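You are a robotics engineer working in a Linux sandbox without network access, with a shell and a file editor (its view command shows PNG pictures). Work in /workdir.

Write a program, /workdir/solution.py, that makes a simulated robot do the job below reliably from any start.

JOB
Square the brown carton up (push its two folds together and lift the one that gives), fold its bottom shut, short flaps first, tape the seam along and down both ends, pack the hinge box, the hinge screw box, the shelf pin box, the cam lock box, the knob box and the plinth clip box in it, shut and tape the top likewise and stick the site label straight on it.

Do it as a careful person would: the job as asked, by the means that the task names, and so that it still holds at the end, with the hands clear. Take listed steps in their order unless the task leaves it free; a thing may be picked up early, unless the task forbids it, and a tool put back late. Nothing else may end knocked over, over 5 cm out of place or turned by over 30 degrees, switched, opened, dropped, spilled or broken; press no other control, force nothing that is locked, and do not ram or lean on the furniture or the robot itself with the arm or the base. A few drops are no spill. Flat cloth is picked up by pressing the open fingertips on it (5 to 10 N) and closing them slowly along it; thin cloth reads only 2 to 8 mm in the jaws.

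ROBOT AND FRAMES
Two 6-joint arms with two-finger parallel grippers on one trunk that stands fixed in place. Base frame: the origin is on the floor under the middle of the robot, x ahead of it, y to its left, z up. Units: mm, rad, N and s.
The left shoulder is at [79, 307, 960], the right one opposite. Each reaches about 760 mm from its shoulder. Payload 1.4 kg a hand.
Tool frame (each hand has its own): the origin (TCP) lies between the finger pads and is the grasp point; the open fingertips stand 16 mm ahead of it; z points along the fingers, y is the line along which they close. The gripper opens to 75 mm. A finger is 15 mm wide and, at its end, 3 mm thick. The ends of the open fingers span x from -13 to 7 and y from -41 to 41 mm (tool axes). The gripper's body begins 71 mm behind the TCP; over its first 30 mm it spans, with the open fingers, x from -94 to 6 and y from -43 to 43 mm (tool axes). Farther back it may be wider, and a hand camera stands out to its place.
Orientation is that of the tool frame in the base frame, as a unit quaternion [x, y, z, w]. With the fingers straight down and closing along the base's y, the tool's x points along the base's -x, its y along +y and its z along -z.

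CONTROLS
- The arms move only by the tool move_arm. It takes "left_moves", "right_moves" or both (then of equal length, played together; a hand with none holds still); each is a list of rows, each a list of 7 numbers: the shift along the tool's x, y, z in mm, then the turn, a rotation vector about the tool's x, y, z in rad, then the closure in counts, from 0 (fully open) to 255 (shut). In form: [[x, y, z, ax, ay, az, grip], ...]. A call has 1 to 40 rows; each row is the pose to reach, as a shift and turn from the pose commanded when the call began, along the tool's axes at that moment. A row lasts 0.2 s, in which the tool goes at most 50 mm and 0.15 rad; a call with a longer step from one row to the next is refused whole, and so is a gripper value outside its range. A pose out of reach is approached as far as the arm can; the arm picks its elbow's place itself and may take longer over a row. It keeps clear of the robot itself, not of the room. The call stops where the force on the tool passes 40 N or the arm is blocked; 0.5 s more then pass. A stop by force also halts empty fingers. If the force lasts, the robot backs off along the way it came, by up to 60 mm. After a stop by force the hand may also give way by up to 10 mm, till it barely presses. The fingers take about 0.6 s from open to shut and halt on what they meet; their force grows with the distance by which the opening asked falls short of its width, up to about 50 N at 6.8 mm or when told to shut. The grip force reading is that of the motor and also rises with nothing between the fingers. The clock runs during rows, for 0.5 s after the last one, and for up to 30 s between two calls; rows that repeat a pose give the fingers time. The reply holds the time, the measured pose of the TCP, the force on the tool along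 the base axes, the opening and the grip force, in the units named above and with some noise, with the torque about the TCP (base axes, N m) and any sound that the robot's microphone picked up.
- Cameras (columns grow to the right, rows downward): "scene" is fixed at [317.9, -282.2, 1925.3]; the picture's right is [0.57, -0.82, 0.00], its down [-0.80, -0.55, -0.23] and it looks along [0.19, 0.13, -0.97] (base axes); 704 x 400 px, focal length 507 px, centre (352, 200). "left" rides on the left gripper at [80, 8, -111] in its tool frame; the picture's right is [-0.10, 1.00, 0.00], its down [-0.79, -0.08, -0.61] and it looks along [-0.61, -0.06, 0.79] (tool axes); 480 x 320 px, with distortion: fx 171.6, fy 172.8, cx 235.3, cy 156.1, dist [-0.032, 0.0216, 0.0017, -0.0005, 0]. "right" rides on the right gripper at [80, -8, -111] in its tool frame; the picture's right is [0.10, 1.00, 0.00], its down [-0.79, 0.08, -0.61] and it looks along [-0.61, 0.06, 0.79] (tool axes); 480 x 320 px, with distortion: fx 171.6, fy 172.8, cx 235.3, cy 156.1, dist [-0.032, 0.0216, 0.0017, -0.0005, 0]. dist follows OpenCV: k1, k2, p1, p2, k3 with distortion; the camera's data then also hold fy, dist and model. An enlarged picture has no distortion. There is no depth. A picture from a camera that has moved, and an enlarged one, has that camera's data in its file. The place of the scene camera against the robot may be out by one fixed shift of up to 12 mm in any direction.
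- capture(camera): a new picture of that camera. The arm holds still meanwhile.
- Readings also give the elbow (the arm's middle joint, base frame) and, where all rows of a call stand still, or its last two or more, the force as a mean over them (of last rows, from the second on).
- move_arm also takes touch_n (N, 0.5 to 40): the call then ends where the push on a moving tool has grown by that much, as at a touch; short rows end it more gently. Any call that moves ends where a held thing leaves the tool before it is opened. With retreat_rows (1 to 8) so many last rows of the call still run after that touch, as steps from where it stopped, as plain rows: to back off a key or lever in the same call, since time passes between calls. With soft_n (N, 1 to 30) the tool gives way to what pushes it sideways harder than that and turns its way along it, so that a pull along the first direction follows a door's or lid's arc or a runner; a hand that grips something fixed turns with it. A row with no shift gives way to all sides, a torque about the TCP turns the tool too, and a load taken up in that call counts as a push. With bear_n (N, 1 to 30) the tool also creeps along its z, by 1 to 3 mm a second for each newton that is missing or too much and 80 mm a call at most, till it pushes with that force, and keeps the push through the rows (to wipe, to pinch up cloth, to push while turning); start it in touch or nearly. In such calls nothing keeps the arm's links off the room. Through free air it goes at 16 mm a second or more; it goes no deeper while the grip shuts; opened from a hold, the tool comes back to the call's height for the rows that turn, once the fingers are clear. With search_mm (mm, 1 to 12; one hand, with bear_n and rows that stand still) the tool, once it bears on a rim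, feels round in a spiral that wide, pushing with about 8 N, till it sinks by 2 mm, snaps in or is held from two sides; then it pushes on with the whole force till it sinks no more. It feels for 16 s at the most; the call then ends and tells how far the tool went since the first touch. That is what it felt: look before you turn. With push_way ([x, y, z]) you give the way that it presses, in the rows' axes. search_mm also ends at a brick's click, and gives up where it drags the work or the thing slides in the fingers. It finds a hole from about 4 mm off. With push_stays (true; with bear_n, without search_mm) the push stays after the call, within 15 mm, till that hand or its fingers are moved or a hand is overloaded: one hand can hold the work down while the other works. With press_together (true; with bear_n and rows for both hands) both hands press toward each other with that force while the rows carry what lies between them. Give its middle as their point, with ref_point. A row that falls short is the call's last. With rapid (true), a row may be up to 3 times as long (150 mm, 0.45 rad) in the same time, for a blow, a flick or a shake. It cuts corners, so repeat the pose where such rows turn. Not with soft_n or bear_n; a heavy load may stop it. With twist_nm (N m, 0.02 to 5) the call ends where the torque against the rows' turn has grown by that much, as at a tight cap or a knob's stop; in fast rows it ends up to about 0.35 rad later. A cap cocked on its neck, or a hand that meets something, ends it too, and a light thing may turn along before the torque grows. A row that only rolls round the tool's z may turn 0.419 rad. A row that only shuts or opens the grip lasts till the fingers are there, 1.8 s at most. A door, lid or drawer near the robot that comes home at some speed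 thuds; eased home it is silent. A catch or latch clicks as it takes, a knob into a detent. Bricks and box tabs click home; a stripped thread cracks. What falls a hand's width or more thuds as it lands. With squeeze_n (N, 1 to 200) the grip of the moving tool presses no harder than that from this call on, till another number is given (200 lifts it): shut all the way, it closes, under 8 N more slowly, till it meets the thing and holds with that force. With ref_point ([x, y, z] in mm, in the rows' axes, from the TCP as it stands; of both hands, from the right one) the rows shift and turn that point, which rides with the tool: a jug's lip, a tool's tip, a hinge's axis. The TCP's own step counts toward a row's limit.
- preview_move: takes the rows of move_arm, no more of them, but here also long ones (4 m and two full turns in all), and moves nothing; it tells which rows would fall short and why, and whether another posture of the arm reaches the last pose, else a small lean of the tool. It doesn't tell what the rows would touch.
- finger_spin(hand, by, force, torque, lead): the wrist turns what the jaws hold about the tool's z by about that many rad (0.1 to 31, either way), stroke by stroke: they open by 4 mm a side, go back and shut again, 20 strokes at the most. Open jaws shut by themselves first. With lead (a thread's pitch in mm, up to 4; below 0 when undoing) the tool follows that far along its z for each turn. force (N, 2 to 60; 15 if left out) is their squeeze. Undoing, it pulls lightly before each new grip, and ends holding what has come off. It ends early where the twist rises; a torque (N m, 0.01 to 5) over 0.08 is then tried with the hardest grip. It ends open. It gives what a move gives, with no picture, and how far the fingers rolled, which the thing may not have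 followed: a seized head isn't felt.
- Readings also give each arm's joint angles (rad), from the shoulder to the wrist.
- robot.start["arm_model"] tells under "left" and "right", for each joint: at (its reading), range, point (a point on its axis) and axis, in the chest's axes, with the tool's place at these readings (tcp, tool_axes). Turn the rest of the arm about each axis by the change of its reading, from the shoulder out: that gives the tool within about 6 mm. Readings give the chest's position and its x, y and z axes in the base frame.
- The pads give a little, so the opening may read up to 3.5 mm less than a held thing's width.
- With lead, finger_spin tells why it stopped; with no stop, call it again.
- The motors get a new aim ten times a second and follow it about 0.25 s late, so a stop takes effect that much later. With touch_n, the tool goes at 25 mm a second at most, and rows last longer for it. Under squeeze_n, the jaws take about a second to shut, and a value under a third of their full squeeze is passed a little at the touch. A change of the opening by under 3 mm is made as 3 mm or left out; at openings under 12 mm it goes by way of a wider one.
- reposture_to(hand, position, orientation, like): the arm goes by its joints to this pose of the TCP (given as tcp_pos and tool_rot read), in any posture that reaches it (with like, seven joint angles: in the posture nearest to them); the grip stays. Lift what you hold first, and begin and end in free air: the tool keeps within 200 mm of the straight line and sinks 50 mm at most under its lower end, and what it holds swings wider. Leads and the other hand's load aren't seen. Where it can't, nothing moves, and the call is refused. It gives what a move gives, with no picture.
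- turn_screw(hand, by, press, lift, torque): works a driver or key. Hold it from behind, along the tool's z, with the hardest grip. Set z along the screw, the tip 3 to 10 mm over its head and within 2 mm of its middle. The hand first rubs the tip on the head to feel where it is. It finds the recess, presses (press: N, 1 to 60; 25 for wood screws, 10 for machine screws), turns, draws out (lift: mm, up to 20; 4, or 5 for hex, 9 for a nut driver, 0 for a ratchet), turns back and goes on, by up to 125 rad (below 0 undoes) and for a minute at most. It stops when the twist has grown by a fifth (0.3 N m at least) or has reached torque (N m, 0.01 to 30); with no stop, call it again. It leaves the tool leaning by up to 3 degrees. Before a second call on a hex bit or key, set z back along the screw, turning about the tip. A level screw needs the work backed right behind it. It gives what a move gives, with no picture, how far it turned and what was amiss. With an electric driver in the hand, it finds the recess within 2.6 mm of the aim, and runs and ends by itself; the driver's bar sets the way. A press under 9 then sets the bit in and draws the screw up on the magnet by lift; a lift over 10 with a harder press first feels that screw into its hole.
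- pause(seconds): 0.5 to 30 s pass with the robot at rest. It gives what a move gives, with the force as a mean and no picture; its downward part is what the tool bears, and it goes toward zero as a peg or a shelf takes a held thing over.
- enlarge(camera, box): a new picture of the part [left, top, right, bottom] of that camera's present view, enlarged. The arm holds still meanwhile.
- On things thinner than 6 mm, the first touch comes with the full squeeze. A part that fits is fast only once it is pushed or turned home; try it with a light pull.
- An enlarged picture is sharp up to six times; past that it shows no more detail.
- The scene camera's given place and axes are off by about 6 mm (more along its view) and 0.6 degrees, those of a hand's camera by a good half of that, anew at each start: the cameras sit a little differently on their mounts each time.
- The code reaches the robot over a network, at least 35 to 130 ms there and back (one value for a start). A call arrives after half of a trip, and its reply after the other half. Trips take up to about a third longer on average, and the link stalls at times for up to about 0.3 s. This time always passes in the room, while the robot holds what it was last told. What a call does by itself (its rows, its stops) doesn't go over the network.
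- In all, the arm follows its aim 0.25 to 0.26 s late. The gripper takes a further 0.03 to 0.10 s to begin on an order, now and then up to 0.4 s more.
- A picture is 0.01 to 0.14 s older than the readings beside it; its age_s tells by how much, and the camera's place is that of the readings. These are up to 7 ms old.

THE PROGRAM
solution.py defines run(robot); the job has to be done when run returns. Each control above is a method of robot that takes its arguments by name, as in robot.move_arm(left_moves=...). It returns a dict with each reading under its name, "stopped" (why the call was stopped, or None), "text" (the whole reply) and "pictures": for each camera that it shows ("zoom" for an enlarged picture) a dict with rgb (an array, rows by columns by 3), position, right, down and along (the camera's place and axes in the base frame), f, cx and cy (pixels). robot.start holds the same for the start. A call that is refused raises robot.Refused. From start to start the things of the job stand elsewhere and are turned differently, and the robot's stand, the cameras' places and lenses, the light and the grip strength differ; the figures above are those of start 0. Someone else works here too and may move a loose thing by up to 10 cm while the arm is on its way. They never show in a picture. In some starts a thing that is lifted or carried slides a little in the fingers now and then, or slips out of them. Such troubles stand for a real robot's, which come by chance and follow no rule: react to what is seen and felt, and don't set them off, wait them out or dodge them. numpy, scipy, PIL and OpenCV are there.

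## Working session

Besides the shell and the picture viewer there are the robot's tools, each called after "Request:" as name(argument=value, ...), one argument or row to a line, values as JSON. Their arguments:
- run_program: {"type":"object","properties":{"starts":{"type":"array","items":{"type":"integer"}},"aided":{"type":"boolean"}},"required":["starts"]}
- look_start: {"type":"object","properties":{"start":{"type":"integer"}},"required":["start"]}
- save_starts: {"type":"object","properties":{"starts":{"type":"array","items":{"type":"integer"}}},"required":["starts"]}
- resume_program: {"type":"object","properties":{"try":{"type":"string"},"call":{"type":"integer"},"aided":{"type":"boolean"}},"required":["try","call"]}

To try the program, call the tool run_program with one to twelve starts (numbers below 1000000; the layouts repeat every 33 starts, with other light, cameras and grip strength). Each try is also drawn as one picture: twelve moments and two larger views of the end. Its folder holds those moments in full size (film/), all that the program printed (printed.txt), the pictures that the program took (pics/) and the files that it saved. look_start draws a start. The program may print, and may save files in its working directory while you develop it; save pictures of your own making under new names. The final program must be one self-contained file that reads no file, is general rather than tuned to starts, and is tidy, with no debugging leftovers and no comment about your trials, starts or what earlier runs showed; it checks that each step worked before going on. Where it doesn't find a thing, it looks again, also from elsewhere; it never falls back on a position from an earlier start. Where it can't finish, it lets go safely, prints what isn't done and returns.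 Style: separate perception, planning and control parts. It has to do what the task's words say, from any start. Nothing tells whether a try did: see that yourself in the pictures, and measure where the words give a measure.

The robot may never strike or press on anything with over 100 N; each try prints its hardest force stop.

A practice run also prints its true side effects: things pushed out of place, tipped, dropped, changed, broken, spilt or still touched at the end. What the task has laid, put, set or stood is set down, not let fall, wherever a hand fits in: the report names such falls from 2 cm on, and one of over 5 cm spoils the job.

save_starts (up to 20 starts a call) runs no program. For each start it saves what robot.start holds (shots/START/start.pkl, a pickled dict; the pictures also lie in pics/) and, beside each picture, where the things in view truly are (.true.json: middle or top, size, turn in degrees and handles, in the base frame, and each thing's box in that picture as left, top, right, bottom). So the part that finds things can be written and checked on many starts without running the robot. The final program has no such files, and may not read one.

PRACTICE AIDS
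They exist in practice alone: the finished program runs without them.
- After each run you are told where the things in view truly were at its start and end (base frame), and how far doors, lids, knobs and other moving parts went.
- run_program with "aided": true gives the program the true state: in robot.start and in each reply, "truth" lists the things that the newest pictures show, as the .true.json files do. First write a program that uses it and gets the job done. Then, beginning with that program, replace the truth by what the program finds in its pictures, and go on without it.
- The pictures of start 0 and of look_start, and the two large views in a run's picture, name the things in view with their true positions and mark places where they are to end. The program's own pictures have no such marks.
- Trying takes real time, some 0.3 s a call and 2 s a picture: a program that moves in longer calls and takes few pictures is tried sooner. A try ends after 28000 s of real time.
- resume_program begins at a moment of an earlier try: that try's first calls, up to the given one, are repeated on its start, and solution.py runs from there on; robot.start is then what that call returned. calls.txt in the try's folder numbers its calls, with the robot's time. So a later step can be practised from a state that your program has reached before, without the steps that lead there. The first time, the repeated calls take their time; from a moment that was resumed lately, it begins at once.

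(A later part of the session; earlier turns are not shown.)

```bash
cd /workdir; cat dev/p_skills.py
```

```text
# ======================================================================================
# Control: the steps of the job
# ======================================================================================

class Skill:
    """What all steps of the job have in common."""

    def __init__(self, job):
        self.job, self.rig, self.world, self.eyes, self.planner = job, job.rig, job.world, job.eyes, job.planner
        self.carton, self.gun, self.left, self.right = job.world.carton, job.world.gun, job.rig.left, job.rig.right

    def approach(self, thing, *manoeuvres, among_boxes=False):
        """Go to where the manoeuvres begin, look at the thing once more and shift them to match."""
        before, middle = thing.place, thing.corners().mean(0)
        log('plan', *map(dm, manoeuvres))  # dev
        if min(manoeuvre.ease for manoeuvre in manoeuvres) < 0:
            raise Trouble(f"the hands have no room to work on the {thing.name}")
        self.line_up(manoeuvres, middle)
        stood = [hand.aim for hand in self.rig.hands.values()]
        self.eyes.find(thing)
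        shift, angle = before.gap(thing.place)
        if shift > 12 or angle > 6 * DEG:
            raise Trouble(f"the {thing.name} is not where it was")
        if among_boxes and self.eyes.boxes_moved():
            raise Trouble("a box is not where it was")
        if stood != [hand.aim for hand in self.rig.hands.values()]:
            self.line_up(manoeuvres, middle)
        return [each.varied(frame=thing.place @ before.inv() @ each.frame) for each in manoeuvres]

    def line_up(self, manoeuvres, point):
        """Take the hands to where the manoeuvres begin; an idle hand gives way and watches a point."""
        first, second = (self.rig.hands[side] for side in (manoeuvres[0].side, other(manoeuvres[0].side)))
        if not second.busy:
            self.eyes.give_way(second, point, manoeuvres[0].balls(first.arm))
        for manoeuvre in manoeuvres:
            self.rig.travel(self.rig.hands[manoeuvre.side], manoeuvre.outline()[0], self.world.blocks())

    def together(self, plans, speed, steps_of):
        self.rig.move(speed, settle=2, **{plan.side: steps_of(plan) for plan in plans})

    def look_at_carton(self, spread_doubt=1.0, flap_doubt=3.0, **expected):
        """Locate the carton, whose spread and flaps may differ by so many degrees from what is expected."""
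        vars(self.carton).update(expected, doubt=np.append(spread_doubt, np.broadcast_to(flap_doubt, 4)) * DEG)
        self.eyes.find(self.carton)
        self.carton.doubt = np.minimum(self.carton.doubt, 3 * DEG)
        carton_truth()  # dev

    def pinch(self, hand, step, squeeze, way_back):
        """Shut the fingers on a flap."""
        self.rig.move(20, settle=4, squeeze_n=squeeze, **{hand.side: step})
        if not 1.5 < hand.gap < 7:
            self.rig.move(100, **{hand.side: [40.0, 40.0, *way_back]})
            raise Trouble("the fingers missed the flap")

    def pick(self, thing, grasp, up):
        """Take hold of a thing and lift it; returns the grasp as it was made."""
        grasp, = self.approach(thing, grasp)
        hand = self.rig.hands[grasp.side]
        self.rig.move(100, settle=1, **{hand.side: grasp.at(0, grasp.opening)})
        self.rig.move(15, settle=4, squeeze_n=thing.SQUEEZE, **{hand.side: grasp.at(0, SHUT)})
        if not hand.holds(thing):
            self.rig.move(**{hand.side: [grasp.opening] * 3 + grasp.outline()[:1]})
            raise Trouble(f"the fingers did not close on the {thing.name} as they should")
        thing.taken_from, thing.loose = thing.home, False
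        hand.take(thing, grasp)
        self.rig.move(70, **{hand.side: grasp.at(up, SHUT)})
        st('lifted', [hand.side])  # dev
        if not hand.holds(thing):
            raise Trouble(f"the {thing.name} slipped out of the fingers")
        return grasp

    def put(self, thing, grasp):
        """From above the grasp's frame: set the thing down there, rise and see that it lies there."""
        hand = self.rig.hands[grasp.side]
        self.rig.move(70, settle=2, **{hand.side: grasp.at(-1, SHUT)})
        hand.set_free()
        thing.loose, thing.place = True, grasp.frame
        self.rig.move(**{hand.side: [grasp.at(0, SHUT), *[grasp.opening] * 3, grasp.outline()[0]]})
        self.eyes.find(thing)

    def bring(self, thing, grasp):
        self.rig.travel(self.rig.hands[grasp.side], grasp.at(grasp.rise, SHUT), self.world.blocks())
        self.put(thing, grasp)

    def recover(self, hands):
        """After a trouble: stop pushing, back off, and put what is still held back where it was taken."""
        for hand in hands:
            if hand.thing and not hand.holds(hand.thing):
                hand.thing.loose, hand.thing.place = True, hand.place_of_load(self.world.height)
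                hand.set_free()
        self.rig.stop_pushing(hands)
        for hand in hands:
            if not hand.thing:
                self.rig.let_go(hand)
        for hand in hands * 2:
            if hand.thing:
                with contextlib.suppress(Trouble):
                    self.bring(hand.thing, hand.grasp)

    def give_up(self):
        """Let go of everything; what can't be put back is lowered till it rests on something."""
        self.recover([self.left, self.right])
        for hand in self.left, self.right:
            if hand.thing:
                with contextlib.suppress(Trouble):
                    drop = hand.at.p[2] - self.world.height - 25
                    self.rig.move(25, touch_n=12, **{hand.side: hand.at.moved(-EZ * drop)})
                self.rig.let_go(hand)


class Squarer(Skill):
    """Opens the flat carton into a square tube."""

    def __init__(self, job):
        super().__init__(job)
        self.height, self.push, self.good_enough = 8.5, 18.0, Planner.GOOD

    def square(self):
        while self.carton.spread < Carton.STILL_FLAT and self.make_room():
            pass
        anchor, fork, _ = self.planner.squaring()
        fork, anchor = self.approach(self.carton, fork, anchor, among_boxes=True)
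        self.rig.move(80, left=anchor.landing(), right=fork.entry())
        if self.carton.spread < Carton.STILL_FLAT:
            self.pop(anchor, fork)
        self.overbend(anchor, fork)
        self.look_at_carton(15)
        if self.carton.spread < 82 * DEG:
            raise Trouble("the carton springs back")

    def look_again(self):
        """After a trouble the carton may stand open by any angle."""
        self.carton.doubt = vec(10, 1, 1, 1, 1) * DEG
        self.carton.other_states = [self.carton.opened(spread * DEG, 0) for spread in (2, 20, 40, 65, 90)]
        self.eyes.find(self.carton)
        self.carton.doubt = np.minimum(self.carton.doubt, 2 * DEG)

    def make_room(self):
        """Move the gun and the flat carton if the hands need it; True if the carton should be judged again."""
        gun_place, carton_place = self.planner.making_room(self.good_enough)
        if gun_place:
            self.job.taper.lay_gun(gun_place)
        if carton_place:
            self.slide(carton_place)
        self.good_enough /= 3
        return carton_place and self.good_enough > 0.04

    def slide(self, goal):
        plans = self.approach(self.carton, *self.planner.sliding(goal))
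        self.together(plans, 60, lambda plan: [plan.at(0, 0), plan.at(0, 0, 6)])
        self.together(plans, 60, lambda plan: [plan.at(0, 0, 6, 1.7), plan.at(1, 0, 6, 2.3)])
        self.together(plans, 60, lambda plan: [plan.at(1, 0, 6), plan.at(1, 0), plan.at(1, 50)])
        self.look_at_carton(1, 0.5, place=goal)

    def bend(self, anchor, fork, spreads, **state):
        pushes = [max(0.0, fork.force(spread)[0] - 1.5) for spread in spreads]
        self.rig.move(80, settle=2, left=[anchor.at(0, 0, push, 8, **state) for push in pushes],
                      right=[fork.on(spread, shifted=state.get("shifted", 0), down=1) for spread in spreads])

    def pop(self, anchor, fork):
        """Push the two folds together and lift the right one; what is felt sets the next attempt."""
        _, y, z = self.meet_fold(fork)
        self.rig.move(60, left=anchor.at(0, 0, 7, 9), right=fork.at(y, z, 9))
        flat = self.span()
        log('   flat', flat, fork.frame.inv() @ self.right.at @ Fork.PAD_END, fork.frame.inv() @ self.left.at @ TIP_CORNER)  # dev
        if flat > 385:
            self.rig.move(60, settle=5, left=[anchor.at(0, 0, push - 1, 10) for push in (9, self.push)],
                          right=[fork.at(y, z + 24, push, 0.5 - push / 18) for push in (9, self.push)])
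        if self.span() < 380:
            self.height -= 1.5
            raise Trouble("a finger slipped over the fold")
        self.bend(anchor, fork, (20, 28, 36, 45))
        log('   span', flat - self.span())  # dev
        if not 7 < flat - self.span() < 32:
            self.height, self.push = self.height + 0.9, min(self.push + 4, 26)
            raise Trouble("the carton did not open")
        vars(self.carton).update(vars(self.carton.opened(40 * DEG, 0)))

    def span(self):
        return np.linalg.norm(self.right.at @ Fork.PAD_END - self.left.at @ TIP_CORNER)

    def meet_fold(self, fork):
        """Feel for the table, then bring the fingertip against the end of the fold; returns where it is."""
        def tip_after(*points):
            self.rig.move(40, settle=2, right=[fork.at(*point) for point in points])
            return fork.frame.inv() @ self.right.at @ Fork.PAD_END

        wanted = tip_after((-306, 8), (-306, -3, 0, -3))[2] + self.height
        aimed = 2 * wanted - tip_after((-306, wanted), (-297, wanted))[2]
        return tip_after((-280, aimed))

    def overbend(self, anchor, fork):
        """Bend the walls well past square, since they spring back."""
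        spread = max(75.0, self.carton.spread / DEG)
        self.bend(anchor, fork, np.linspace(self.carton.spread / DEG, spread, 5))
        fork = fork.seated(self.right.at, spread)
        vars(self.carton).update(vars(self.carton.opened(88 * DEG, fork.shift)))
        self.rig.move(60, left=anchor.shifting(), right=[fork.on(spread, 0.8, share, down=1) for share in (0, 0, 0.8, 1, 1)])
        self.bend(anchor, fork, (90, 100, 108), shifted=1, clear=1)
        fork = fork.seated(self.right.at, 108)
        self.rig.move(150, left=[anchor.at(0, 0, 0, 5, 1, 1), *anchor.leaving()], right=fork.on(108, 0.4, 1, down=6))
        self.rig.move(80, settle=30, right=[fork.on(each, 0.4, 1, down=5) for each in (115, 123, 131, 139)])
        self.rig.move(80, right=[fork.on(each, 0, 1, off) for each, off in ((135, 0), (120, 0), (105, 2), (90, 8), (85, 50))])


class Turner(Skill):
    """Stands the carton up and lays it down."""

    def stand_up(self):
        if not self.carton.lying:
            return
        plan, = self.approach(self.carton, self.planner.standing_up(self.carton), among_boxes=True)
        self.carton.other_states = [self.carton.supposed(lying=False, place=plan.frame.stepped(plan.landing))]
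        self.rig.move(100, right=plan.entry() + plan.hooking())
        self.pinch(self.right, plan.pinch(), 25, plan.hooking()[::-1] + plan.entry()[::-1])
        self.expect(self.carton.supposed(lying=False, place=plan.goal.stepped(plan.landing)))
        self.rig.move(120, settle=3, right=plan.carrying())
        self.rig.move(35, settle=2, right=plan.tipping())
        self.rig.move(80, right=plan.leaving())
        self.look_at_carton(8, 10)
        if self.carton.lying:
            raise Trouble("the carton did not stand up")

    def lay_down(self):
        if self.carton.lying:
            return
        plans = self.approach(self.carton, *self.planner.laying_down(), among_boxes=True)
        self.together(plans, 40, lambda plan: [plan.at(0, 0, off=12), plan.at(0, 0, off=-2), plan.at(0, 0, push=6)])
        self.expect(self.carton.laid_down(plans[0].goal))
        self.together(plans, 100, lambda plan: plan.lifting(6))
        st('hang'); peek()  # dev
        self.together(plans, 80, lambda plan: plan.lowering(6))
        self.together(plans, 80, lambda plan: [plan.at(1, 90), plan.at(1, 90, off=40)])
        self.look_at_carton(2, 5)
        if not self.carton.lying:
            raise Trouble("the carton did not lie down")

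    def expect(self, state):
        """The carton should get into this state, but it may stay as it is."""
        vars(self.carton).update(vars(state), other_states=(self.carton.supposed(),))

    def straighten(self):
        """Draw the standing carton back to its work place if it has strayed from there."""
        drag = self.planner.dragging()
        if drag and drag.ease > 0.2:
            drag, = self.approach(self.carton, drag)
            hand, goal = self.rig.hands[drag.side], drag.at(1, 0, SHUT).pose
            self.rig.move(100, **{hand.side: drag.at(0, 0, 45)})
            self.pinch(hand, drag.at(0, 0, SHUT), 35, drag.outline()[:1])
            self.rig.move(40, 0.2, settle=2, **{hand.side: goal})
            self.rig.move(40, 0.2, settle=2, **{hand.side: goal @ hand.at.inv() @ goal})
            self.carton.place = drag.goal @ drag.frame.inv() @ self.carton.place
            self.rig.move(120, **{hand.side: [goal, 45.0, 45.0, drag.outline()[-1]]})
            self.look_at_carton(3, 5)


class Folder(Skill):
    """Folds the flaps of the end that faces up, the short ones first."""

    def look_again(self):
        """After a trouble, long flaps that nothing holds have sprung up, and any flap may be partly bent."""
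        if self.carton.taped:
            return self.look_at_carton()
        doubt = vec(6, 20, 20, 15, 15) * DEG
        sprung = np.minimum(self.carton.flaps, vec(90, 90, 51, 51) * DEG)
        vars(self.carton).update(doubt=doubt, other_states=(self.carton.supposed(flaps=sprung, doubt=doubt),))
        self.eyes.find(self.carton)
        self.carton.doubt = np.minimum(doubt, 3 * DEG)

    def plan(self, kind, flap, **given):
        return self.planner.suit(kind(self.carton.crease(flap), **given), self.carton)

    def bend_short_flaps(self):
        right, left = self.approach(self.carton, self.plan(RightFlap, Carton.RIGHT), self.plan(LeftFlap, Carton.LEFT))
        straddle = self.plan(Straddle, Carton.RIGHT, inward=1)
        log('plan', dm(straddle))  # dev
        self.rig.move(100, left=left.backing(), right=right.entry())
        self.pinch(self.right, right.on(0, 0, SHUT), 25, right.entry()[:1])
        self.rig.move(60, 0.4, right=right.bending())
        self.rig.move(60, settle=3, right=right.pushing())
        st('right flap'); peek()  # dev
        self.rig.move(80, right=[*right.leaving(), *straddle.entry(), straddle.bracing()])
        st('braced'); peek()  # dev
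        self.rig.move(100, left=left.rising())
        rows = left.folding()
        self.rig.move(60, settle=3, left=[left.at(*row) for row in rows], right=[straddle.bracing(row[2]) for row in rows])
        st('left flap'); peek()  # dev
        self.rig.move(100, left=left.leaving(), right=straddle.bracing())
        if not self.carton.other_end_shut:
            self.rig.move(30, settle=5, right=[straddle.at(*row) for row in Straddle.SQUEEZING[3:]])
            st('squeezed', ['right']); peek()  # dev
        self.rig.move(100, right=[straddle.at(*row) for row in Straddle.LEAVING])
        self.carton.flaps = vec(64, 64 if self.carton.other_end_shut else 82, 0, 0) * DEG
        self.look_at_carton(4, (10, 10, 3, 3))

    def tuck_left_flap(self):
        """Overbend the left flap so that it stays down by itself."""
        straddle, = self.approach(self.carton, self.plan(Straddle, Carton.LEFT, inward=-1))
        self.rig.move(80, right=[straddle.at(*row) for row in Straddle.SQUEEZING[:3]])
        st('straddle', ['right']); peek()  # dev
        self.rig.move(30, settle=5, right=[straddle.at(*row) for row in Straddle.SQUEEZING[3:]])
        st('squeezed', ['right']); peek()  # dev
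        self.rig.move(100, right=[straddle.at(*row) for row in Straddle.LEAVING])
        self.carton.flaps[Carton.LEFT] = 82 * DEG
        self.look_at_carton(4, (10, 3, 3, 3))

    def long_flap(self, kind, which):
        return self.plan(kind, which, start=self.carton.flaps[which] / DEG)

    def crease_far_flap(self):
        """Where the right flap can't be overbent, the right hand keeps it down till the far flap reaches over it."""
        flap = self.long_flap(FarFlap, Carton.FAR)
        if self.carton.other_end_shut:
            hold, flap = self.approach(self.carton, self.plan(HoldDown, Carton.RIGHT), flap)
            self.take_flap(flap)
            self.rig.move(60, settle=1, right=[hold.at(35), hold.at(0, 4)])
            self.rig.move(80, left=flap.bending(flap.start, 45))
            st('far 45'); peek()  # dev
            self.rig.move(100, right=[hold.at(0), hold.at(100)])
            self.finish_crease(flap, 45)
        else:
            self.eyes.watch(self.right, self.carton.top().p)
            flap, = self.approach(self.carton, flap)
            self.take_flap(flap)
            self.finish_crease(flap, flap.start)

    def take_flap(self, flap):
        self.rig.move(100, left=flap.at(flap.start, 40))
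        self.pinch(self.left, flap.at(flap.start), 35, flap.outline()[:1])
        self.rig.move(80, left=flap.at(flap.start, down=10))

    def finish_crease(self, flap, angle):
        self.rig.move(80, settle=3, left=flap.bending(angle, 80))
        st('80', ['left']); peek()  # dev
        self.rig.move(80, left=[flap.at(each, down=down) for each, down in ((70, 8), (60, 5), (50, 2), (40, 0))])
        self.rig.move(100, left=[20.0, 20.0, flap.outline()[-1]])
        self.carton.flaps[[Carton.RIGHT, Carton.FAR]] = 84 * DEG, 40 * DEG
        self.look_at_carton(3, (3, 3, 10, 10))

    def shut(self):
        """Bring both long flaps down; the left hand stays pressing them."""
        if self.carton.flaps[2:].min() > 72 * DEG:
            press, = self.approach(self.carton, Press(self.carton.top()))
            self.rig.move(100, settle=1, left=press.outline())
        else:
            clasp, press = self.clasp(), Press(self.carton.top())
            self.rig.travel(self.left, press.at(40), self.world.blocks())
            self.rig.move(100, settle=1, left=press.outline()[1:], right=[clasp.at(0, force, 45) for force in (19, 0)])
            self.rig.move(right=clasp.at(60, 0, 45))
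        self.left.busy, self.right.busy = True, False
        st('pressed', ['left']); log('   press', press.frame.inv() @ self.left.at @ TIP_CORNER); peek()  # dev
        if (press.frame.inv() @ self.left.at @ TIP_CORNER)[2] > 10:
            raise Trouble("the long flaps do not lie flat")

    def clasp(self):
        """The right hand takes both long flaps down and holds them flat; the left one helps if they stand high."""
        clasp = self.planner.suit(Clasp(self.carton.top()), self.carton)
        if self.carton.flaps[2:].min() > 46 * DEG:
            clasp, = self.approach(self.carton, clasp)
            self.rig.move(60, right=[clasp.at(*row) for row in ((48, 0), (30, 6), (17, 12))])
        else:
            clasp = self.hand_over(*self.approach(self.carton, clasp, self.long_flap(NearFlap, Carton.NEAR)))
        self.rig.move(60, settle=1, right=clasp.at(0, 19, 45))
        st('flat')  # dev
        self.right.busy = True
        escapes = (90, 90, 45, 90), (90, 90, 90, 45), (90, 90, 45, 45)
        self.carton.other_states = [self.carton.supposed(flaps=vec(*angles) * DEG) for angles in escapes]
        self.look_at_carton(3, 2, flaps=np.full(4, math.pi / 2))
        if self.carton.flaps[2:].min() < 72 * DEG:
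            raise Trouble("a long flap got away")
        return clasp

    def hand_over(self, clasp, flap):
        """The left hand folds the near flap and lets go when the right hand bears on both long flaps."""
        self.take_flap(flap)
        self.rig.move(80, left=flap.bending(flap.start, flap.end))
        self.left.busy, self.carton.flaps[Carton.NEAR] = True, flap.end * DEG
        self.look_at_carton(3, 2)
        clasp, self.left.busy = clasp.varied(frame=self.carton.top(), slant=0.3), False
        self.rig.travel(self.right, clasp.at(100), self.world.blocks())
        self.rig.move(60, settle=2, right=[clasp.at(*row) for row in ((48, 0), (32, 6), (17, 8))])
        st('clasp'); peek()  # dev
        self.rig.move(100, left=[flap.at(flap.end), 20.0, flap.outline()[-1]], right=clasp.at(17, 14))
        return clasp


class Taper(Skill):
    """Handles the tape gun."""

    def lay_gun(self, goal):
        carry = self.pick(self.gun, self.planner.carrying_gun(goal), 18).laying()
        self.rig.move(80, right=carry.at(18, SHUT))
        self.put(self.gun, carry)

    def park_gun(self):
        self.lay_gun(self.planner.gun_parking())

    def return_gun(self):
        self.lay_gun(self.planner.gun_return())
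        shift, angle = self.gun.place.gap(self.gun.home)
        if shift > 43 or angle > 26 * DEG:
            raise Trouble("the tape gun does not lie as it was found")

    def tape(self):
        hold, stroke = self.job.persist(self.start_strip, functools.partial(self.eyes.find, self.gun), 5)
        steady = self.planner.steadying(stroke.varied(frame=self.carton.top()), self.carton)
        log('plan', dm(steady))  # dev
        stroke = self.lead(stroke, Stroke.FIRST_CORNER, Stroke.FIRST_HALF[0])
        stroke, first_laid = self.roll(stroke, Stroke.FIRST_HALF, -EZ * Stroke.TOP_PUSH)
        self.carton.taped |= self.rig.heard.count("rip") >= 3
        if not self.carton.taped:
            raise Trouble("the tape did not stick to the flaps")
        self.rig.move(120, settle=1, left=steady.entry())
        stroke, second_laid = self.roll(stroke, Stroke.SECOND_HALF, -EZ * Stroke.TOP_PUSH)
        stroke = self.lead(stroke, Stroke.LAST_CORNER, Stroke.SINKING[0])
        stroke, end_laid = self.roll(stroke, Stroke.SINKING, -EY * Stroke.WALL_PUSH)
        self.rig.move(60, right=[stroke.at(*row) for row in Stroke.CUTTING])
        self.rig.move(100, right=[stroke.at(*row) for row in Stroke.LEAVING])
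        self.rig.move(120, left=[steady.at(0), steady.at(60)])
        self.left.busy = False
        self.bring(self.gun, hold)
        if not (first_laid and second_laid and end_laid):
            raise Trouble("the strip of tape has a gap")

    def start_strip(self):
        """Take the gun and tape the right wall; returns the gun's grasp and the stroke."""
        hold = self.pick(self.gun, self.planner.holding_gun(self.gun.place), GunHold.rise)
        stroke, = self.approach(self.carton, self.planner.taping(hold.grasp()))
        stroke = self.planner.taping(self.eyes.hold_on_gun(stroke.grasp))
        if stroke.ease < 0:
            raise Trouble("the tape gun has slid in the fingers")
        self.rig.move(60, right=[stroke.outline()[0], stroke.at(*Stroke.RISING[0])])
        stroke, laid = self.roll(stroke, Stroke.RISING, EY * Stroke.WALL_PUSH)
        if not laid:
            raise Trouble("the tape did not stick")
        return hold, stroke

    def lead(self, stroke, rows, landing):
        """Take the roller round a corner; returns the stroke suited to where the gun and the carton then are."""
        self.rig.move(60, settle=1, right=[self.right.at, *(stroke.at(*row) for row in rows)])
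        stroke = stroke.varied(grasp=self.eyes.hold_on_gun(stroke.grasp))
        _, yielded, higher = self.carton.top().inv() @ stroke.frame.p
        if abs(yielded) > 8:
            self.look_at_carton()
            stroke = stroke.varied(frame=self.carton.top().moved(EZ * higher))
        self.rig.move(60, right=[stroke.at(*rows[-1]), stroke.at(*landing)])
        return stroke

    def roll(self, stroke, rows, force):
        """Roll along a face, trimming the aim of the soft arm.

        Returns the stroke shifted to where the face was felt, and whether tape was heard to run out unbroken.
        """
        way, trim = force / np.linalg.norm(force), np.zeros(3)
        self.rig.heard.clear()
        for row in rows:
            self.rig.move(60, right=stroke.at(*row, force, trim))
            error = stroke.roller(self.right.at) - (0, *row[:2])
            log('   roller', row, 'arms', round(Obstacles(World.STAND[:1], self.left.balls()).gaps(self.right.balls()[:-14]).min()), round(Obstacles(World.STAND[:1], self.left.balls()).gaps(self.right.balls()[-14:]).min()), I(error), 'trim', I(trim), 'push', stroke.frame.R.T @ self.right.push(stroke.grasp.inv() @ Gun.ROLLER))  # dev
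            if np.abs(error).max() > 24:
                raise Trouble("the gun's roller has lost its way")
            stroke = stroke.varied(frame=stroke.frame.stepped(way * np.clip(error @ way, -8, 4)))
            trim = trim - 0.5 * (error - way * (error @ way))
        return stroke, "rip" in self.rig.heard and "snap" not in self.rig.heard


class Packer(Skill):
    """Puts the boxes into the carton."""

    def pack(self):
        for _ in range(4 * len(self.world.boxes)):
            if not self.world.loose_boxes():
                return
            self.job.persist(self.pack_next, self.eyes.boxes_moved)
        raise Trouble("a box cannot be brought within the right hand's reach")

    def pack_next(self):
        """Stow the next box, or bring it to a place from which it can be stowed."""
        grasp, *laying = self.planner.next_box()
        if laying:
            hand, idle = self.rig.hands[grasp.side], self.rig.hands[other(grasp.side)]
            self.eyes.give_way(idle, laying[0].frame.p, np.vstack([each.balls(hand.arm) for each in (grasp, *laying)]))
            self.pick(grasp.box, grasp, grasp.rise)
            self.bring(grasp.box, *laying)
        else:
            self.stow(self.pick(grasp.box, grasp, grasp.rise))

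    def stow(self, grasp):
        box, opening = grasp.box, grasp.box.width + 6
        stow, = self.job.persist(lambda: self.approach(self.carton, self.planner.stowing(grasp)))
        self.rig.move(120, right=stow.at(45, SHUT))
        self.rig.move(50, settle=1, right=stow.at(-3, SHUT))
        st('down', ['right']); log('   off', stow.frame.R.T @ (self.right.at.p - stow.at(0, SHUT).pose.p))  # dev
        if not self.right.holds(box) or self.right.at.gap(stow.at(0, SHUT).pose)[0] > 16:
            self.rig.move(120, right=[stow.at(45, SHUT), stow.above(SHUT)])
            raise Trouble(f"the {box.name} did not get down to its place in the carton")
        self.right.set_free()
        box.place = stow.frame @ stow.slot
        self.carton.contents += (box,)
        self.rig.move(120, right=[stow.at(0, SHUT), *[opening] * 3, stow.at(45, opening), stow.above(opening)])
        view = self.eyes.view("right"); cv2.imwrite(f'peek_{self.rig.robot.n:04d}.jpg', overlay(view, self.carton.contents)); t = self.rig.robot.truth.get(box.name)  # dev
        log('   missing', box.missing_from(view), 'slot', I(box.place.p), round(box.place.yaw / DEG), t and (t['centre'], t['yaw'], t.get('tilt')))  # dev


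class Labeller(Skill):
    """Sticks the label on the shut carton."""

    def stick(self):
        label = self.world.label
        if not label.loose:
            return
        grasp, laying = self.planner.labelling()
        hand = self.rig.hands[grasp.side]
        self.pick(label, grasp, grasp.rise)
        laying = self.lined_up(*self.approach(self.carton, laying))
        self.rig.move(40, settle=1, **{hand.side: [laying.outline()[0], *laying.lowering()]})
        hand.set_free()
        st('laid', [hand.side]); peek(laying.frame.p + (0, 0, 75), 100)  # dev
        self.rig.move(40, **{hand.side: [12.0] * 3 + laying.leaving()})

    def lined_up(self, laying):
        """The manoeuvre, shifted and turned by as much as the label is seen to hang off its course."""
        self.rig.hands[laying.side].load = Load()
        expected = laying.frame.stepped(laying.hover())
        hanging = HangingLabel(expected, laying.pitch)
        self.eyes.watch(self.rig.hands[other(laying.side)], hanging.corners().mean(0), distance=250, slope=42, bearing=90)
        self.eyes.find(hanging)
        if expected.gap(hanging.place)[1] < 2.2 * DEG:
            hanging.place = Pose(hanging.place.p, expected.R)
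        self.world.label.place = laying.frame
        return laying.varied(frame=expected @ hanging.place.inv() @ laying.frame)

    def smooth(self):
        label = self.world.label
        self.eyes.find(label)
        dab, = self.approach(self.carton, self.planner.dabbing())
        self.rig.move(90, right=[*dab.dabs(), dab.outline()[0]])
        self.eyes.watch(self.right, dab.frame.p)
        self.eyes.find(self.carton)
        self.eyes.find(label)
        corners = self.carton.top().inv() @ label.corners()
        askew = abs(wrap(label.place.yaw - self.carton.place.yaw - math.pi / 2, math.pi))
        log('   label', I(corners.mean(0)), askew / DEG, {k: v for k, v in self.rig.robot.truth.get('site label', {}).items() if k != 'box'})  # dev
        if askew > 5 * DEG or np.any(np.abs(corners[:, :2]) > (Carton.HALF_WIDTH + 2, Carton.HALF_LENGTH)):
            print(f"Not done well: the label is {askew / DEG:.0f} degrees askew or reaches over an edge.")
```

```bash
cd /workdir; cat dev/z_job.py dev/h_planner.py
```

```text
# ======================================================================================
# The job
# ======================================================================================

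class Job:
    """Does the steps in their order, each until it has worked."""

    def __init__(self, robot):
        self.rig, self.world = Rig(robot), World()
        self.eyes = Lookout(self.rig, self.world)
        self.planner = Planner({side: hand.arm for side, hand in self.rig.hands.items()}, self.world)
        self.equip()

    def equip(self):
        self.squarer, self.turner, self.taper = Squarer(self), Turner(self), Taper(self)
        self.folder, self.packer, self.labeller = Folder(self), Packer(self), Labeller(self)

    def persist(self, step, look_again=None, attempts=4):
        """Do a step; after a trouble let go, look again and have another go."""
        hands = [hand for hand in self.rig.hands.values() if not hand.busy]
        for left in reversed(range(attempts)):
            try:
                return step()
            except Trouble as trouble:
                log('TROUBLE', self.rig.robot.n, trouble); peek()  # dev
                Skill(self).recover(hands)
                if not left or any(hand.thing and not hand.holds(hand.thing) for hand in self.rig.hands.values()):
                    raise
                print(f"Trying again, since {trouble}.")
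                if look_again:
                    look_again()

    def seal(self):
        self.folder.shut()
        self.taper.tape()

    def withdraw(self):
        for hand in self.rig.hands.values():
            self.eyes.step_aside(hand)

    def steps(self):
        """For each step: what it is for, the step, how to look again after a trouble, and how often to try."""
        turner, folder, taper = self.turner, self.folder, self.taper
        carton, gun, label = (functools.partial(self.eyes.find, thing)
                              for thing in (self.world.carton, self.world.gun, self.world.label))

        def closing(end):
            steps = turner.straighten, folder.bend_short_flaps, folder.tuck_left_flap, folder.crease_far_flap
            return [*((f"fold the {end}", step, folder.look_again, 3) for step in (*steps, turner.straighten)),
                    (f"tape the {end}", self.seal, folder.look_again, 4)]

        return [("find the things", self.eyes.survey, None, 2),
                ("square the carton up", self.squarer.square, self.squarer.look_again, 7),
                ("stand the carton up", turner.stand_up, carton, 4),
                ("lay the tape gun ready", taper.park_gun, gun, 4),
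                *closing("bottom"),
                *(("turn the carton over", step, carton, 4) for step in (turner.lay_down, turner.stand_up, turner.straighten)),
                ("pack the boxes", self.packer.pack, None, 1),
                *closing("top"),
                ("put the tape gun back", taper.return_gun, gun, 4),
                ("stick the label on", self.labeller.stick, label, 3),
                ("smooth the label down", self.labeller.smooth, carton, 3),
                ("take the hands away", self.withdraw, None, 2)]

    def run(self):
        steps = self.steps()
        for done, (_, *step) in enumerate(steps):
            if not dev_step(self, done, step[0]): continue  # dev
            try:
                self.persist(*step)
            except Exception as trouble:
                log('GAVE UP', self.rig.robot.n, trouble if isinstance(trouble, Trouble) else traceback.format_exc())  # dev
                with contextlib.suppress(Trouble):
                    Skill(self).give_up()
                    self.withdraw()
                undone = dict.fromkeys(purpose for purpose, *_ in steps[done:])
                print(f"Stopped, since {trouble}. Not done: {', '.join(undone)}.")
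                return
        print("The carton is packed, taped and labelled.")


def run(robot):
    return begin(robot).run()  # dev
    Job(robot).run()


# ======================================================================================
# Planning: where to do what
# ======================================================================================

class Planner:
    """Suits the manoeuvres to the world and picks the places for them."""

    GOOD = 0.45

    def __init__(self, arms, world):
        self.arms, self.world, self.rated = arms, world, {}

    def suit(self, manoeuvre, *touched, balls=None):
        return manoeuvre.suited(self.arms, Obstacles(self.world.blocks(*touched), balls))

    def supposing(self, **things):
        """A planner for the world as it would be with these things changed."""
        planner = copy.copy(self)
        planner.world = copy.copy(self.world)
        vars(planner.world).update(things)
        return planner

    def room_round(self, balls, *touched):
        """The least distance of some balls from what stands on the table."""
        return Obstacles(self.world.blocks(*touched)[1:]).gaps(balls).min()

    def places(self, xs, ys, yaws):
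        return [Pose.flat(x, y, self.world.height, yaw) for x, y, yaw in itertools.product(xs, ys, yaws)]

    def squaring(self, *gone):
        """The anchor and the fork that open the carton where it lies, and the ease of it all."""
        carton = self.world.carton
        base = carton.base()

        @functools.cache
        def after_shift(shift):
            swept = np.vstack([carton.opened(spread * DEG, shift).balls() for spread in (75, 145)])
            room = self.room_round(swept, carton, *gone) / 12
            square = carton.opened(math.pi / 2, shift)
            strayed = square.supposed(place=square.place.moved((-10, -30, 0)))
            return room if room < 0 else min(room, self.standing_up(square).ease, self.standing_up(strayed).ease + 0.3)

        @functools.cache
        def suited(kind, shift, along):
            return self.suit(kind(base, shift=shift, along=along, spread=carton.spread / DEG), carton, *gone)

        def ease_of(option):
            found = min(after_shift(option[0]), ((base @ (option[1], 125, 0))[0] - self.world.edge - 15) / 10)
            for kind in (Anchor, Fork):
                found = found - 1 if found < 0 else min(found, suited(kind, *option).ease)
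            return found

        options = itertools.product((0, 25, 50, 75, 100), (0, -18, 18, -32, 32))
        best, found = choose(options, ease_of, lambda option: option[0] / 500 + abs(option[1]) / 300)
        return suited(Anchor, *best), suited(Fork, *best), found

    def making_room(self, good_enough):
        """Where the gun and then the flat carton have to go for the squaring; None for each that may stay."""
        carton, gun = self.world.carton, self.world.gun
        if self.squaring()[2] > good_enough:
            return None, None

        def ease_of(place):
            moved = carton.supposed(place=place)
            if place is carton.place:
                return min(self.GOOD, self.squaring(gun)[2]) / self.GOOD
            found = min(self.room_round(moved.balls(), carton, gun) / 10, (place.p[0] - self.world.edge - 95) / 10)
            found = found if found < 0 else min(found, *(slide.ease for slide in self.sliding(place, gun)))
            found = found if found < 0 else min(found, self.supposing(carton=moved).squaring(gun)[2])
            return min(self.GOOD, found) / self.GOOD

        x, y, _ = carton.place.p
        places = self.places(x + vec(0, -35, 35, -70, 70, 100), y + vec(0, -25, -50, 25, 50),
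                             {carton.place.yaw, np.clip(carton.place.yaw, -3 * DEG, 8 * DEG)})
        place, _ = choose([carton.place, *places], ease_of,
                          lambda place: 0.1 * (place is not carton.place) + carton.place.gap(place)[0] / 500)
        later = self.supposing(carton=carton.supposed(place=place))
        blocked = later.squaring()[2] < 0.8 * min(self.GOOD, later.squaring(gun)[2])
        blocked |= place is not carton.place and Obstacles(gun.blocks()).gaps(later.world.carton.balls()).min() < 8
        return self.gun_aside(later) if blocked else None, None if place is carton.place else place

    def sliding(self, goal, *gone):
        carton = self.world.carton
        return [self.suit(Slide(carton.place, goal=goal, side=side), carton, *gone) for side in SIDES]

    def carrying_gun(self, goal):
        """The manoeuvre that lays the gun down at a goal; its ease takes in the room that the gun has there."""
        gun = self.world.gun
        balls = gun.load(goal).balls
        room = min(self.room_round(balls, gun) / 15, (balls[:, 0].min() - self.world.edge + 25) / 20)
        if room < 0:
            return GunCarry(gun.place, ease=room - 1)
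        carry = self.suit(GunCarry(gun.place, goal=goal), gun)
        return carry.varied(ease=min(room, carry.ease))

    def gun_aside(self, later):
        gun = self.world.gun

        def ease_of(place):
            moved = gun.supposed(place=place)
            found = min(self.carrying_gun(place).ease, later.room_round(gun.load(place).balls, gun) / 15)
            found = found if found < 0 else min(found, later.supposing(gun=moved).squaring()[2])
            return min(self.GOOD, found) / self.GOOD

        x, y, _ = gun.place.p
        places = self.places(x + vec(0, -50, 40, -100), y - vec(30, 60, 90, 120), vec(15, 0, -15) * DEG)
        return choose(places, ease_of, lambda place: np.dot(gun.place.gap(place), (1 / 500, 0.2)))[0]

    def holding_gun(self, place):
        return self.suit(GunHold(place), self.world.gun)

    def taping(self, grasp):
        return self.suit(Stroke(self.world.carton.top(), grasp=grasp), self.world.carton)

    def steadying(self, stroke, *touched):
        return self.suit(Steady(stroke.frame), *touched, balls=stroke.balls(self.arms["right"]) + (0, 0, 0, 10))

    def gun_parking(self):
        """Where to lay the gun so that it can be taken for taping and is out of the carton's way."""
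        world = self.world
        at_work = [world.carton.standing(self.work_place(shut, world.gun), shut) for shut in (False, True)]
        carton = Obstacles([block for each in (world.carton, *at_work) for block in each.blocks()])

        def ease_of(place):
            found = min(1, (carton.gaps(Gun.load(place).balls).min() - 30) / 30)
            for manoeuvre in (self.holding_gun, self.carrying_gun):
                found = found - 1 if found < 0 else min(found, manoeuvre(place).ease)
            return found

        places = self.places(range(380, 501, 30), range(-505, -641, -15), vec(35, 45, 55, 65) * DEG)
        return choose(places, ease_of, lambda place: math.dist(place.p[:2], (410, -550)) / 400)[0]

    def gun_return(self):
        """Where to put the gun back: as it was found, or as near to that as the hand has room for."""
        home = self.world.gun.home
        places = self.places(*home.p[:2, None] + vec(0, -13, 13, -25, 25), home.yaw + vec(0, 11, -11, -21) * DEG)
        return choose(places, lambda place: min(1, self.carrying_gun(place).ease / self.GOOD),
                      lambda place: np.dot(home.gap(place), (0.01, 1)))[0]

    def handling(self, place, shut):
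        """How easily the arms do their most awkward work on a carton that stands at this place."""
        key, world = (*place.p, place.yaw, shut), self.world
        if key not in self.rated:
            carton, movable = Carton().standing(place, shut), (world.carton, world.gun, *world.boxes)
            stroke = Stroke(carton.top(), grasp=GunHold(None, pitch=105).grasp())
            grasp = BoxGrasp(None, box=world.boxes[0], pitch=84, lean=0, twist=0).grasp()
            awkward = [NearFlap(carton.crease(Carton.NEAR), start=0), FarFlap(carton.crease(Carton.FAR), start=0),
                       RightFlap(carton.crease(Carton.RIGHT)), stroke,
                       *[Stow(place, slot=Pose.flat(30, 0, 7, -math.pi / 2), grasp=grasp)] * shut]
            found = min(self.suit(manoeuvre, *movable).ease for manoeuvre in awkward)
            self.rated[key] = found if found < 0 else min(found, self.steadying(stroke, *movable).ease)
        return self.rated[key]

    def work_place(self, shut, *gone):
        """Where to stand the carton: well within reach, clear of everything, and in the end clear of the gun's own place."""
        world = self.world
        standing = world.carton.standing(Pose(), shut).balls()
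        obstacles = Obstacles(world.blocks(world.carton, *gone)[1:])
        gun_at_home = Obstacles(world.gun.supposed(place=world.gun.home).blocks())

        def ease_of(place):
            balls = placed(place, standing)
            found = min(obstacles.gaps(balls).min() / 30, gun_at_home.gaps(balls).min() / 20 if shut else 1,
                        (place.p[0] - world.edge - 90) / 20)
            return found - 2 if found < 0.2 else min(found, self.handling(place, shut))

        places = self.places(range(425, 501, 15), range(-330, -224, 15), vec(21, 24, 27) * DEG)
        best = Pose.flat(455, -285, world.height, 24 * DEG)
        return choose(places, ease_of, lambda place: np.dot(best.gap(place), (1 / 200, 1)))[0]

    def standing_up(self, carton):
        edge = carton.place.stepped((carton.depth(), -85 * math.cos(carton.spread), 0))
        length = carton.depth() + Carton.HALF_HEIGHT + Carton.FLAP
        landing = EX * (Carton.HALF_WIDTH - (15 if carton.other_end_shut else 0))
        goal = self.work_place(carton.other_end_shut).stepped(-landing)
        return self.suit(StandUp(edge, goal=goal, length=length, landing=landing), carton)

    def dragging(self):
        """The manoeuvre that takes the standing carton to its work place; None if it is near enough."""
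        carton = self.world.carton
        goal = self.work_place(carton.other_end_shut)
        shift, angle = carton.place.gap(goal)
        if shift < 14 and angle < 2.5 * DEG:
            return None
        crease, goal = (each.crease(Carton.NEAR) for each in (carton, carton.supposed(place=goal)))
        kinds = (EndDrag, Drag) if carton.flaps[Carton.LEFT] > 70 * DEG else (Drag,)
        return max((self.suit(kind(crease, goal=goal), carton) for kind in kinds), key=lambda drag: drag.ease)

    def laying_down(self):
        """For both hands, the manoeuvre that lays the carton down with its open end toward the robot."""
        world, carton = self.world, self.world.carton
        foot = carton.place.stepped((Carton.HALF_WIDTH, 0, 0))

        @functools.cache
        def suited(goal, side):
            return self.suit(LayDown(foot, goal=goal, side=side), carton)

        def ease_of(goal):
            laid = carton.laid_down(goal)
            found = min(1, self.room_round(laid.balls(), carton) / 40, (laid.corners()[:, 0].min() - world.edge - 5) / 20)
            for side in SIDES:
                found = found - 1 if found < 0 else min(found, suited(goal, side).ease)
            return found if found < 0 else min(found, self.standing_up(laid).ease)

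        goals = self.places(range(290, 441, 25), range(-200, -291, -30), vec(5, 14) * DEG)
        best, _ = choose(goals, ease_of, lambda goal: math.dist(goal.p[:2], (365, -245)) / 400)
        return [suited(best, side) for side in SIDES]

    def taking_box(self, box, sides=("right",), **given):
        options = [self.suit(BoxGrasp(end, box=box, side=side, **given), box) for side in sides for end in box.ends()]
        return max(options, key=lambda grasp: grasp.ease - (abs(grasp.pitch - 84) / 4 + abs(grasp.lean) + abs(grasp.twist)) / 100)

    def fetching(self, box, pitch):
        """The grasps that bring a box into the right hand at this pitch: that one alone, or by way of another place."""
        plain = dict(lean=0, twist=0)
        direct = self.taking_box(box, pitch=pitch, **plain)
        if direct.ease > self.GOOD:
            return [direct]
        first = self.taking_box(box, SIDES)

        def laying(goal):
            return self.suit(first.varied(frame=goal, **plain), box)

        def ease_of(goal):
            found = min(1, self.room_round(box.load(goal).balls, box) / 30, (goal.p[0] - self.world.edge - 45) / 15)
            found = found - 2 if found < 0 else min(found, laying(goal).ease)
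            return found - 1 if found < 0 else min(found, self.taking_box(box.supposed(place=goal), pitch=pitch, **plain).ease)

        yaws = vec(0, -25, 25, -55, 55, -85, 85) * DEG
        goals = self.places(range(270, 541, 30), range(-90, 211, 30), yaws) + self.places(*box.place.p[:2, None], yaws)
        goal, found = choose(goals, ease_of, lambda goal: math.dist(goal.p[:2], (380, 0)) / 500 + abs(goal.yaw) / 10)
        return [direct] if direct.ease > min(first.ease, found) else [first, laying(goal).varied(ease=found)]

    def next_box(self):
        """The grasps for the first of the loose boxes that the hands have room to fetch."""
        pitch, plans = 55 if len(self.world.carton.contents) < 2 else 84, []
        for box in self.world.loose_boxes():
            plans.append(self.fetching(box, pitch))
            if min(grasp.ease for grasp in plans[-1]) > 0.2:
                break
        return max(plans, key=lambda plan: min(grasp.ease for grasp in plan))

    def slot(self, box):
        """Where the next box goes in the carton: two rows from the right wall on, then on top of these.

        The left end stays empty, so that its flap can be bent far enough in.
        """
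        contents = self.world.carton.contents
        row, side = contents[len(contents) % 2::2], 1 if len(contents) % 2 else -1
        if len(row) < 2:
            y, z = sum(each.length + 3 for each in row) + box.length / 2 - 111, 7
        else:
            y, z = -14, 6 + max(each.height for each in row)
        return Pose.flat(side * (box.width / 2 + 4.5), y, z, -math.pi / 2)

    def stowing(self, grasp):
        carton = self.world.carton
        return self.suit(Stow(carton.place, slot=self.slot(grasp.box), grasp=grasp.grasp()), carton)

    def labelling(self):
        """How to take the label, and how to lay it along the seam on the near half of the carton's top."""
        world = self.world
        close_work = self.supposing(carton=world.carton.supposed(place=world.carton.place.moved(-6 * EZ)))

        @functools.cache
        def suited(side, twist, roll, way):
            place = world.carton.top() @ Pose.flat(-40, 0, 2 - Label.HEIGHT, way * DEG)
            hold = dict(side=side, twist=twist, roll=roll)
            grasp = self.suit(LabelGrasp(world.label.place, **hold), world.label)
            return grasp, close_work.suit(LabelLaying(place, **hold))

        options = [("left", 0, 90, -90), ("left", 0, -90, -90), ("left", -15, 90, -90), ("left", -30, 90, -90),
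                   ("right", -45, 90, 90), ("right", -60, 90, 90), ("right", -30, 90, 90), ("right", 0, -90, -90)]
        best, _ = choose(options, lambda option: min(each.ease for each in suited(*option)),
                         lambda option: 0.04 * options.index(option))
        return suited(*best)

    def dabbing(self):
        label, carton = self.world.label, self.world.carton
        return self.suit(Dab(Pose.flat(*label.place.p[:2], carton.top().p[2] + 2, carton.place.yaw)), carton)
```

```bash
cd /workdir; grep -n "checkpoint 03" -A75 runs/081_start0/log.txt | cut -c1-200 | grep -v "saw carton" | head -80
```

```text
15:== checkpoint 03 call 100 t178 -> park_gun
16-plan GunCarry(55 -8) 1.00
17-[103]  saw tape gun by sr [0.46, 0.73] at 570,-659/3 moved 0,0/1.1
18-[106] lifted | r tip 527,-679,772 lag -20,13,-37 push -1,0,1 g21.8
19-[111]  saw tape gun by sr [0.5, 0.76] at 440,-594/46 moved 0,1/0.6
20-== checkpoint 04 call 112 t195 -> straighten
21-== checkpoint 05 call 113 t196 -> bend_short_flaps
22-plan RightFlap(61) 1.00 LeftFlap(28 -85) 1.00
24-plan Straddle(66) 1.00
25-[122] right flap | l tip 426,-195,897 lag -1,5,-5 push 1,-2,-1 g0.0 | r tip 484,-350,908 lag 20,-4,23 push 0,1,-7 g50.1
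26-    truth: carton 386,-339,876 yaw -67.0 tilt 90, bw 92, lw 88, rbf 114, rw 88
27-[124] braced | l tip 427,-196,899 lag -1,4,-3 push 1,-2,-1 g0.0 | r tip 504,-403,877 lag 3,5,11 push 0,-1,-3 g52.0
28-    truth: carton 388,-341,876 yaw -67.0 tilt 90, bw 92, lw 88, rbf 133, rw 88
29-[127] left flap | l tip 452,-257,897 lag 20,-28,68 push 0,0,-6 g0.0 | r tip 504,-408,875 lag 1,6,9 push 0,-1,-3 g51.8
30-    truth: carton 389,-346,876 yaw -67.0 tilt 90, bw 92, lbf 118, lw 88, rbf 136, rw 88
31-   !! 130 stopped in row 8 (right hand): the held thing left the tool
32-[130] squeezed | r tip 506,-415,871 lag 0,0,0 push 0,0,0 g17.1
33-    truth: carton 387,-335,880 yaw -68.0 tilt 90, bw 93, lbf 65, lw 87, rbf 168, rw 87
35-    truth: carton 392,-345,876 yaw -67.0 tilt 90, bw 92, lbf 64, lw 88
36-== checkpoint 06 call 136 t238 -> tuck_left_flap
37-plan Straddle(80) 1.00
39-[144] straddle | r tip 418,-205,881 lag 9,-5,13 push 0,1,-5 g65.6
40-    truth: carton 391,-345,876 yaw -67.0 tilt 90, bw 92, lbf 136, lw 88
41-   !! 146 stopped in row 9 (right hand): the held thing left the tool
42-[146] squeezed | r tip 414,-205,880 lag 0,0,0 push 0,0,0 g17.1
43-    truth: carton 388,-343,877 yaw -66.0 tilt 90, bw 92, lbf 164, lw 88
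45-    truth: carton 385,-335,876 yaw -68.0 tilt 90, bw 92, lbf 89, lw 88, rbf 92
46-== checkpoint 07 call 152 t257 -> crease_far_flap
47-plan FarFlap(12) 1.00
49-[163] 80 | l tip 457,-218,932 lag 19,-28,118 push -1,1,-9 g3.0
50-    truth: carton 387,-335,876 yaw -68.0 tilt 90, bbf 82, bw 92, lbf 89, lw 88, rbf 92
52-    truth: carton 387,-336,876 yaw -68.0 tilt 90, bbf 41, bw 92, lbf 86, lw 88, rbf 92
53-== checkpoint 08 call 170 t283 -> straighten
54-== checkpoint 09 call 171 t284 -> seal
55-plan Clasp(78 90 -68) 1.00 NearFlap(1) 1.00
58-    truth: carton 387,-336,876 yaw -68.0 tilt 90, bbf 41, bw 92, fbf 73, lbf 89, lw 88
59-[185] clasp | l tip 413,-225,938 lag 17,-20,96 push -1,1,-9 g3.5 | r tip 501,-366,955 lag 14,3,35 push 1,0,-10 g74.9
60-    truth: carton 387,-336,876 yaw -68.0 tilt 90, bbf 52, bw 92, fbf 77, lbf 89, lw 88, rbf 92
61-[188] flat | l tip 394,-179,945 lag 0,0,-3 push 0,1,0 g20.3 | r tip 488,-364,933 lag 26,12,63 push 1,0,-21 g45.9
66-    truth: carton 382,-329,876 yaw -68.0 tilt 90, bbf 82, bw 92, fbf 90, lbf 90, lw 88
67-[194] pressed | l tip 445,-249,921 lag 66,-94,175 push 0,0,-17 g40.3
68-   press [ -0.9  52.4 -13.9]
69-    truth: carton 382,-329,876 yaw -68.0 tilt 90, bbf 90, bw 92, fbf 90, lbf 90, lw 88, rbf 92
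70-plan GunHold(105) 1.00
71-[199]  saw tape gun by srl [0.52, 0.81] at 440,-595/46 moved 0,-1/0.2
72-[202] lifted | r tip 426,-637,823 lag -8,-3,-23 push 0,0,1 g21.9
73-plan Stroke() 1.00
74-   !! 203 stopped in row 10 (right hand): the held thing left the tool
75-TROUBLE 204 stopped in row 10 (right hand): the held thing left the tool; the commanded pose is now the measured one
76-    truth: carton 382,-331,876 yaw -68.0 tilt 90, bbf 90, bw 92, fbf 90, lbf 90, lw 88, rbf 92
77-[210]  saw tape gun by srl [0.04, 0.06, np.float64(2.3)] at 512,-629/79 moved 5,5/11.4
78-[213]  saw tape gun by srl [0.54, 0.88] at 576,-666/48 moved 69,-31/-20.4
79-plan GunHold(105) -5.77
80-TROUBLE 213 the hands have no room to work on the tape gun
81-    truth: carton 382,-331,876 yaw -68.0 tilt 90, bbf 90, bw 92, fbf 90, lbf 90, lw 88, rbf 92
82-[219]  saw tape gun by srl [0.55, 0.87] at 576,-666/48 moved 0,0/-0.1
83-plan GunHold(105) -5.77
84-TROUBLE 219 the hands have no room to work on the tape gun
85-    truth: carton 382,-331,876 yaw -68.0 tilt 90, bbf 90, bw 92, fbf 90, lbf 90, lw 88, rbf 92
86-[225]  saw tape gun by srl [0.56, 0.88] at 575,-666/48 moved 0,0/0.1
87-plan GunHold(105) -5.77
88-TROUBLE 225 the hands have no room to work on the tape gun
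89-    truth: carton 382,-331,876 yaw -68.0 tilt 90, bbf 90, bw 92, fbf 90, lbf 90, lw 88, rbf 92
90-[231]  saw tape gun by srl [0.56, 0.83] at 575,-666/48 moved 0,0/-0.1
```

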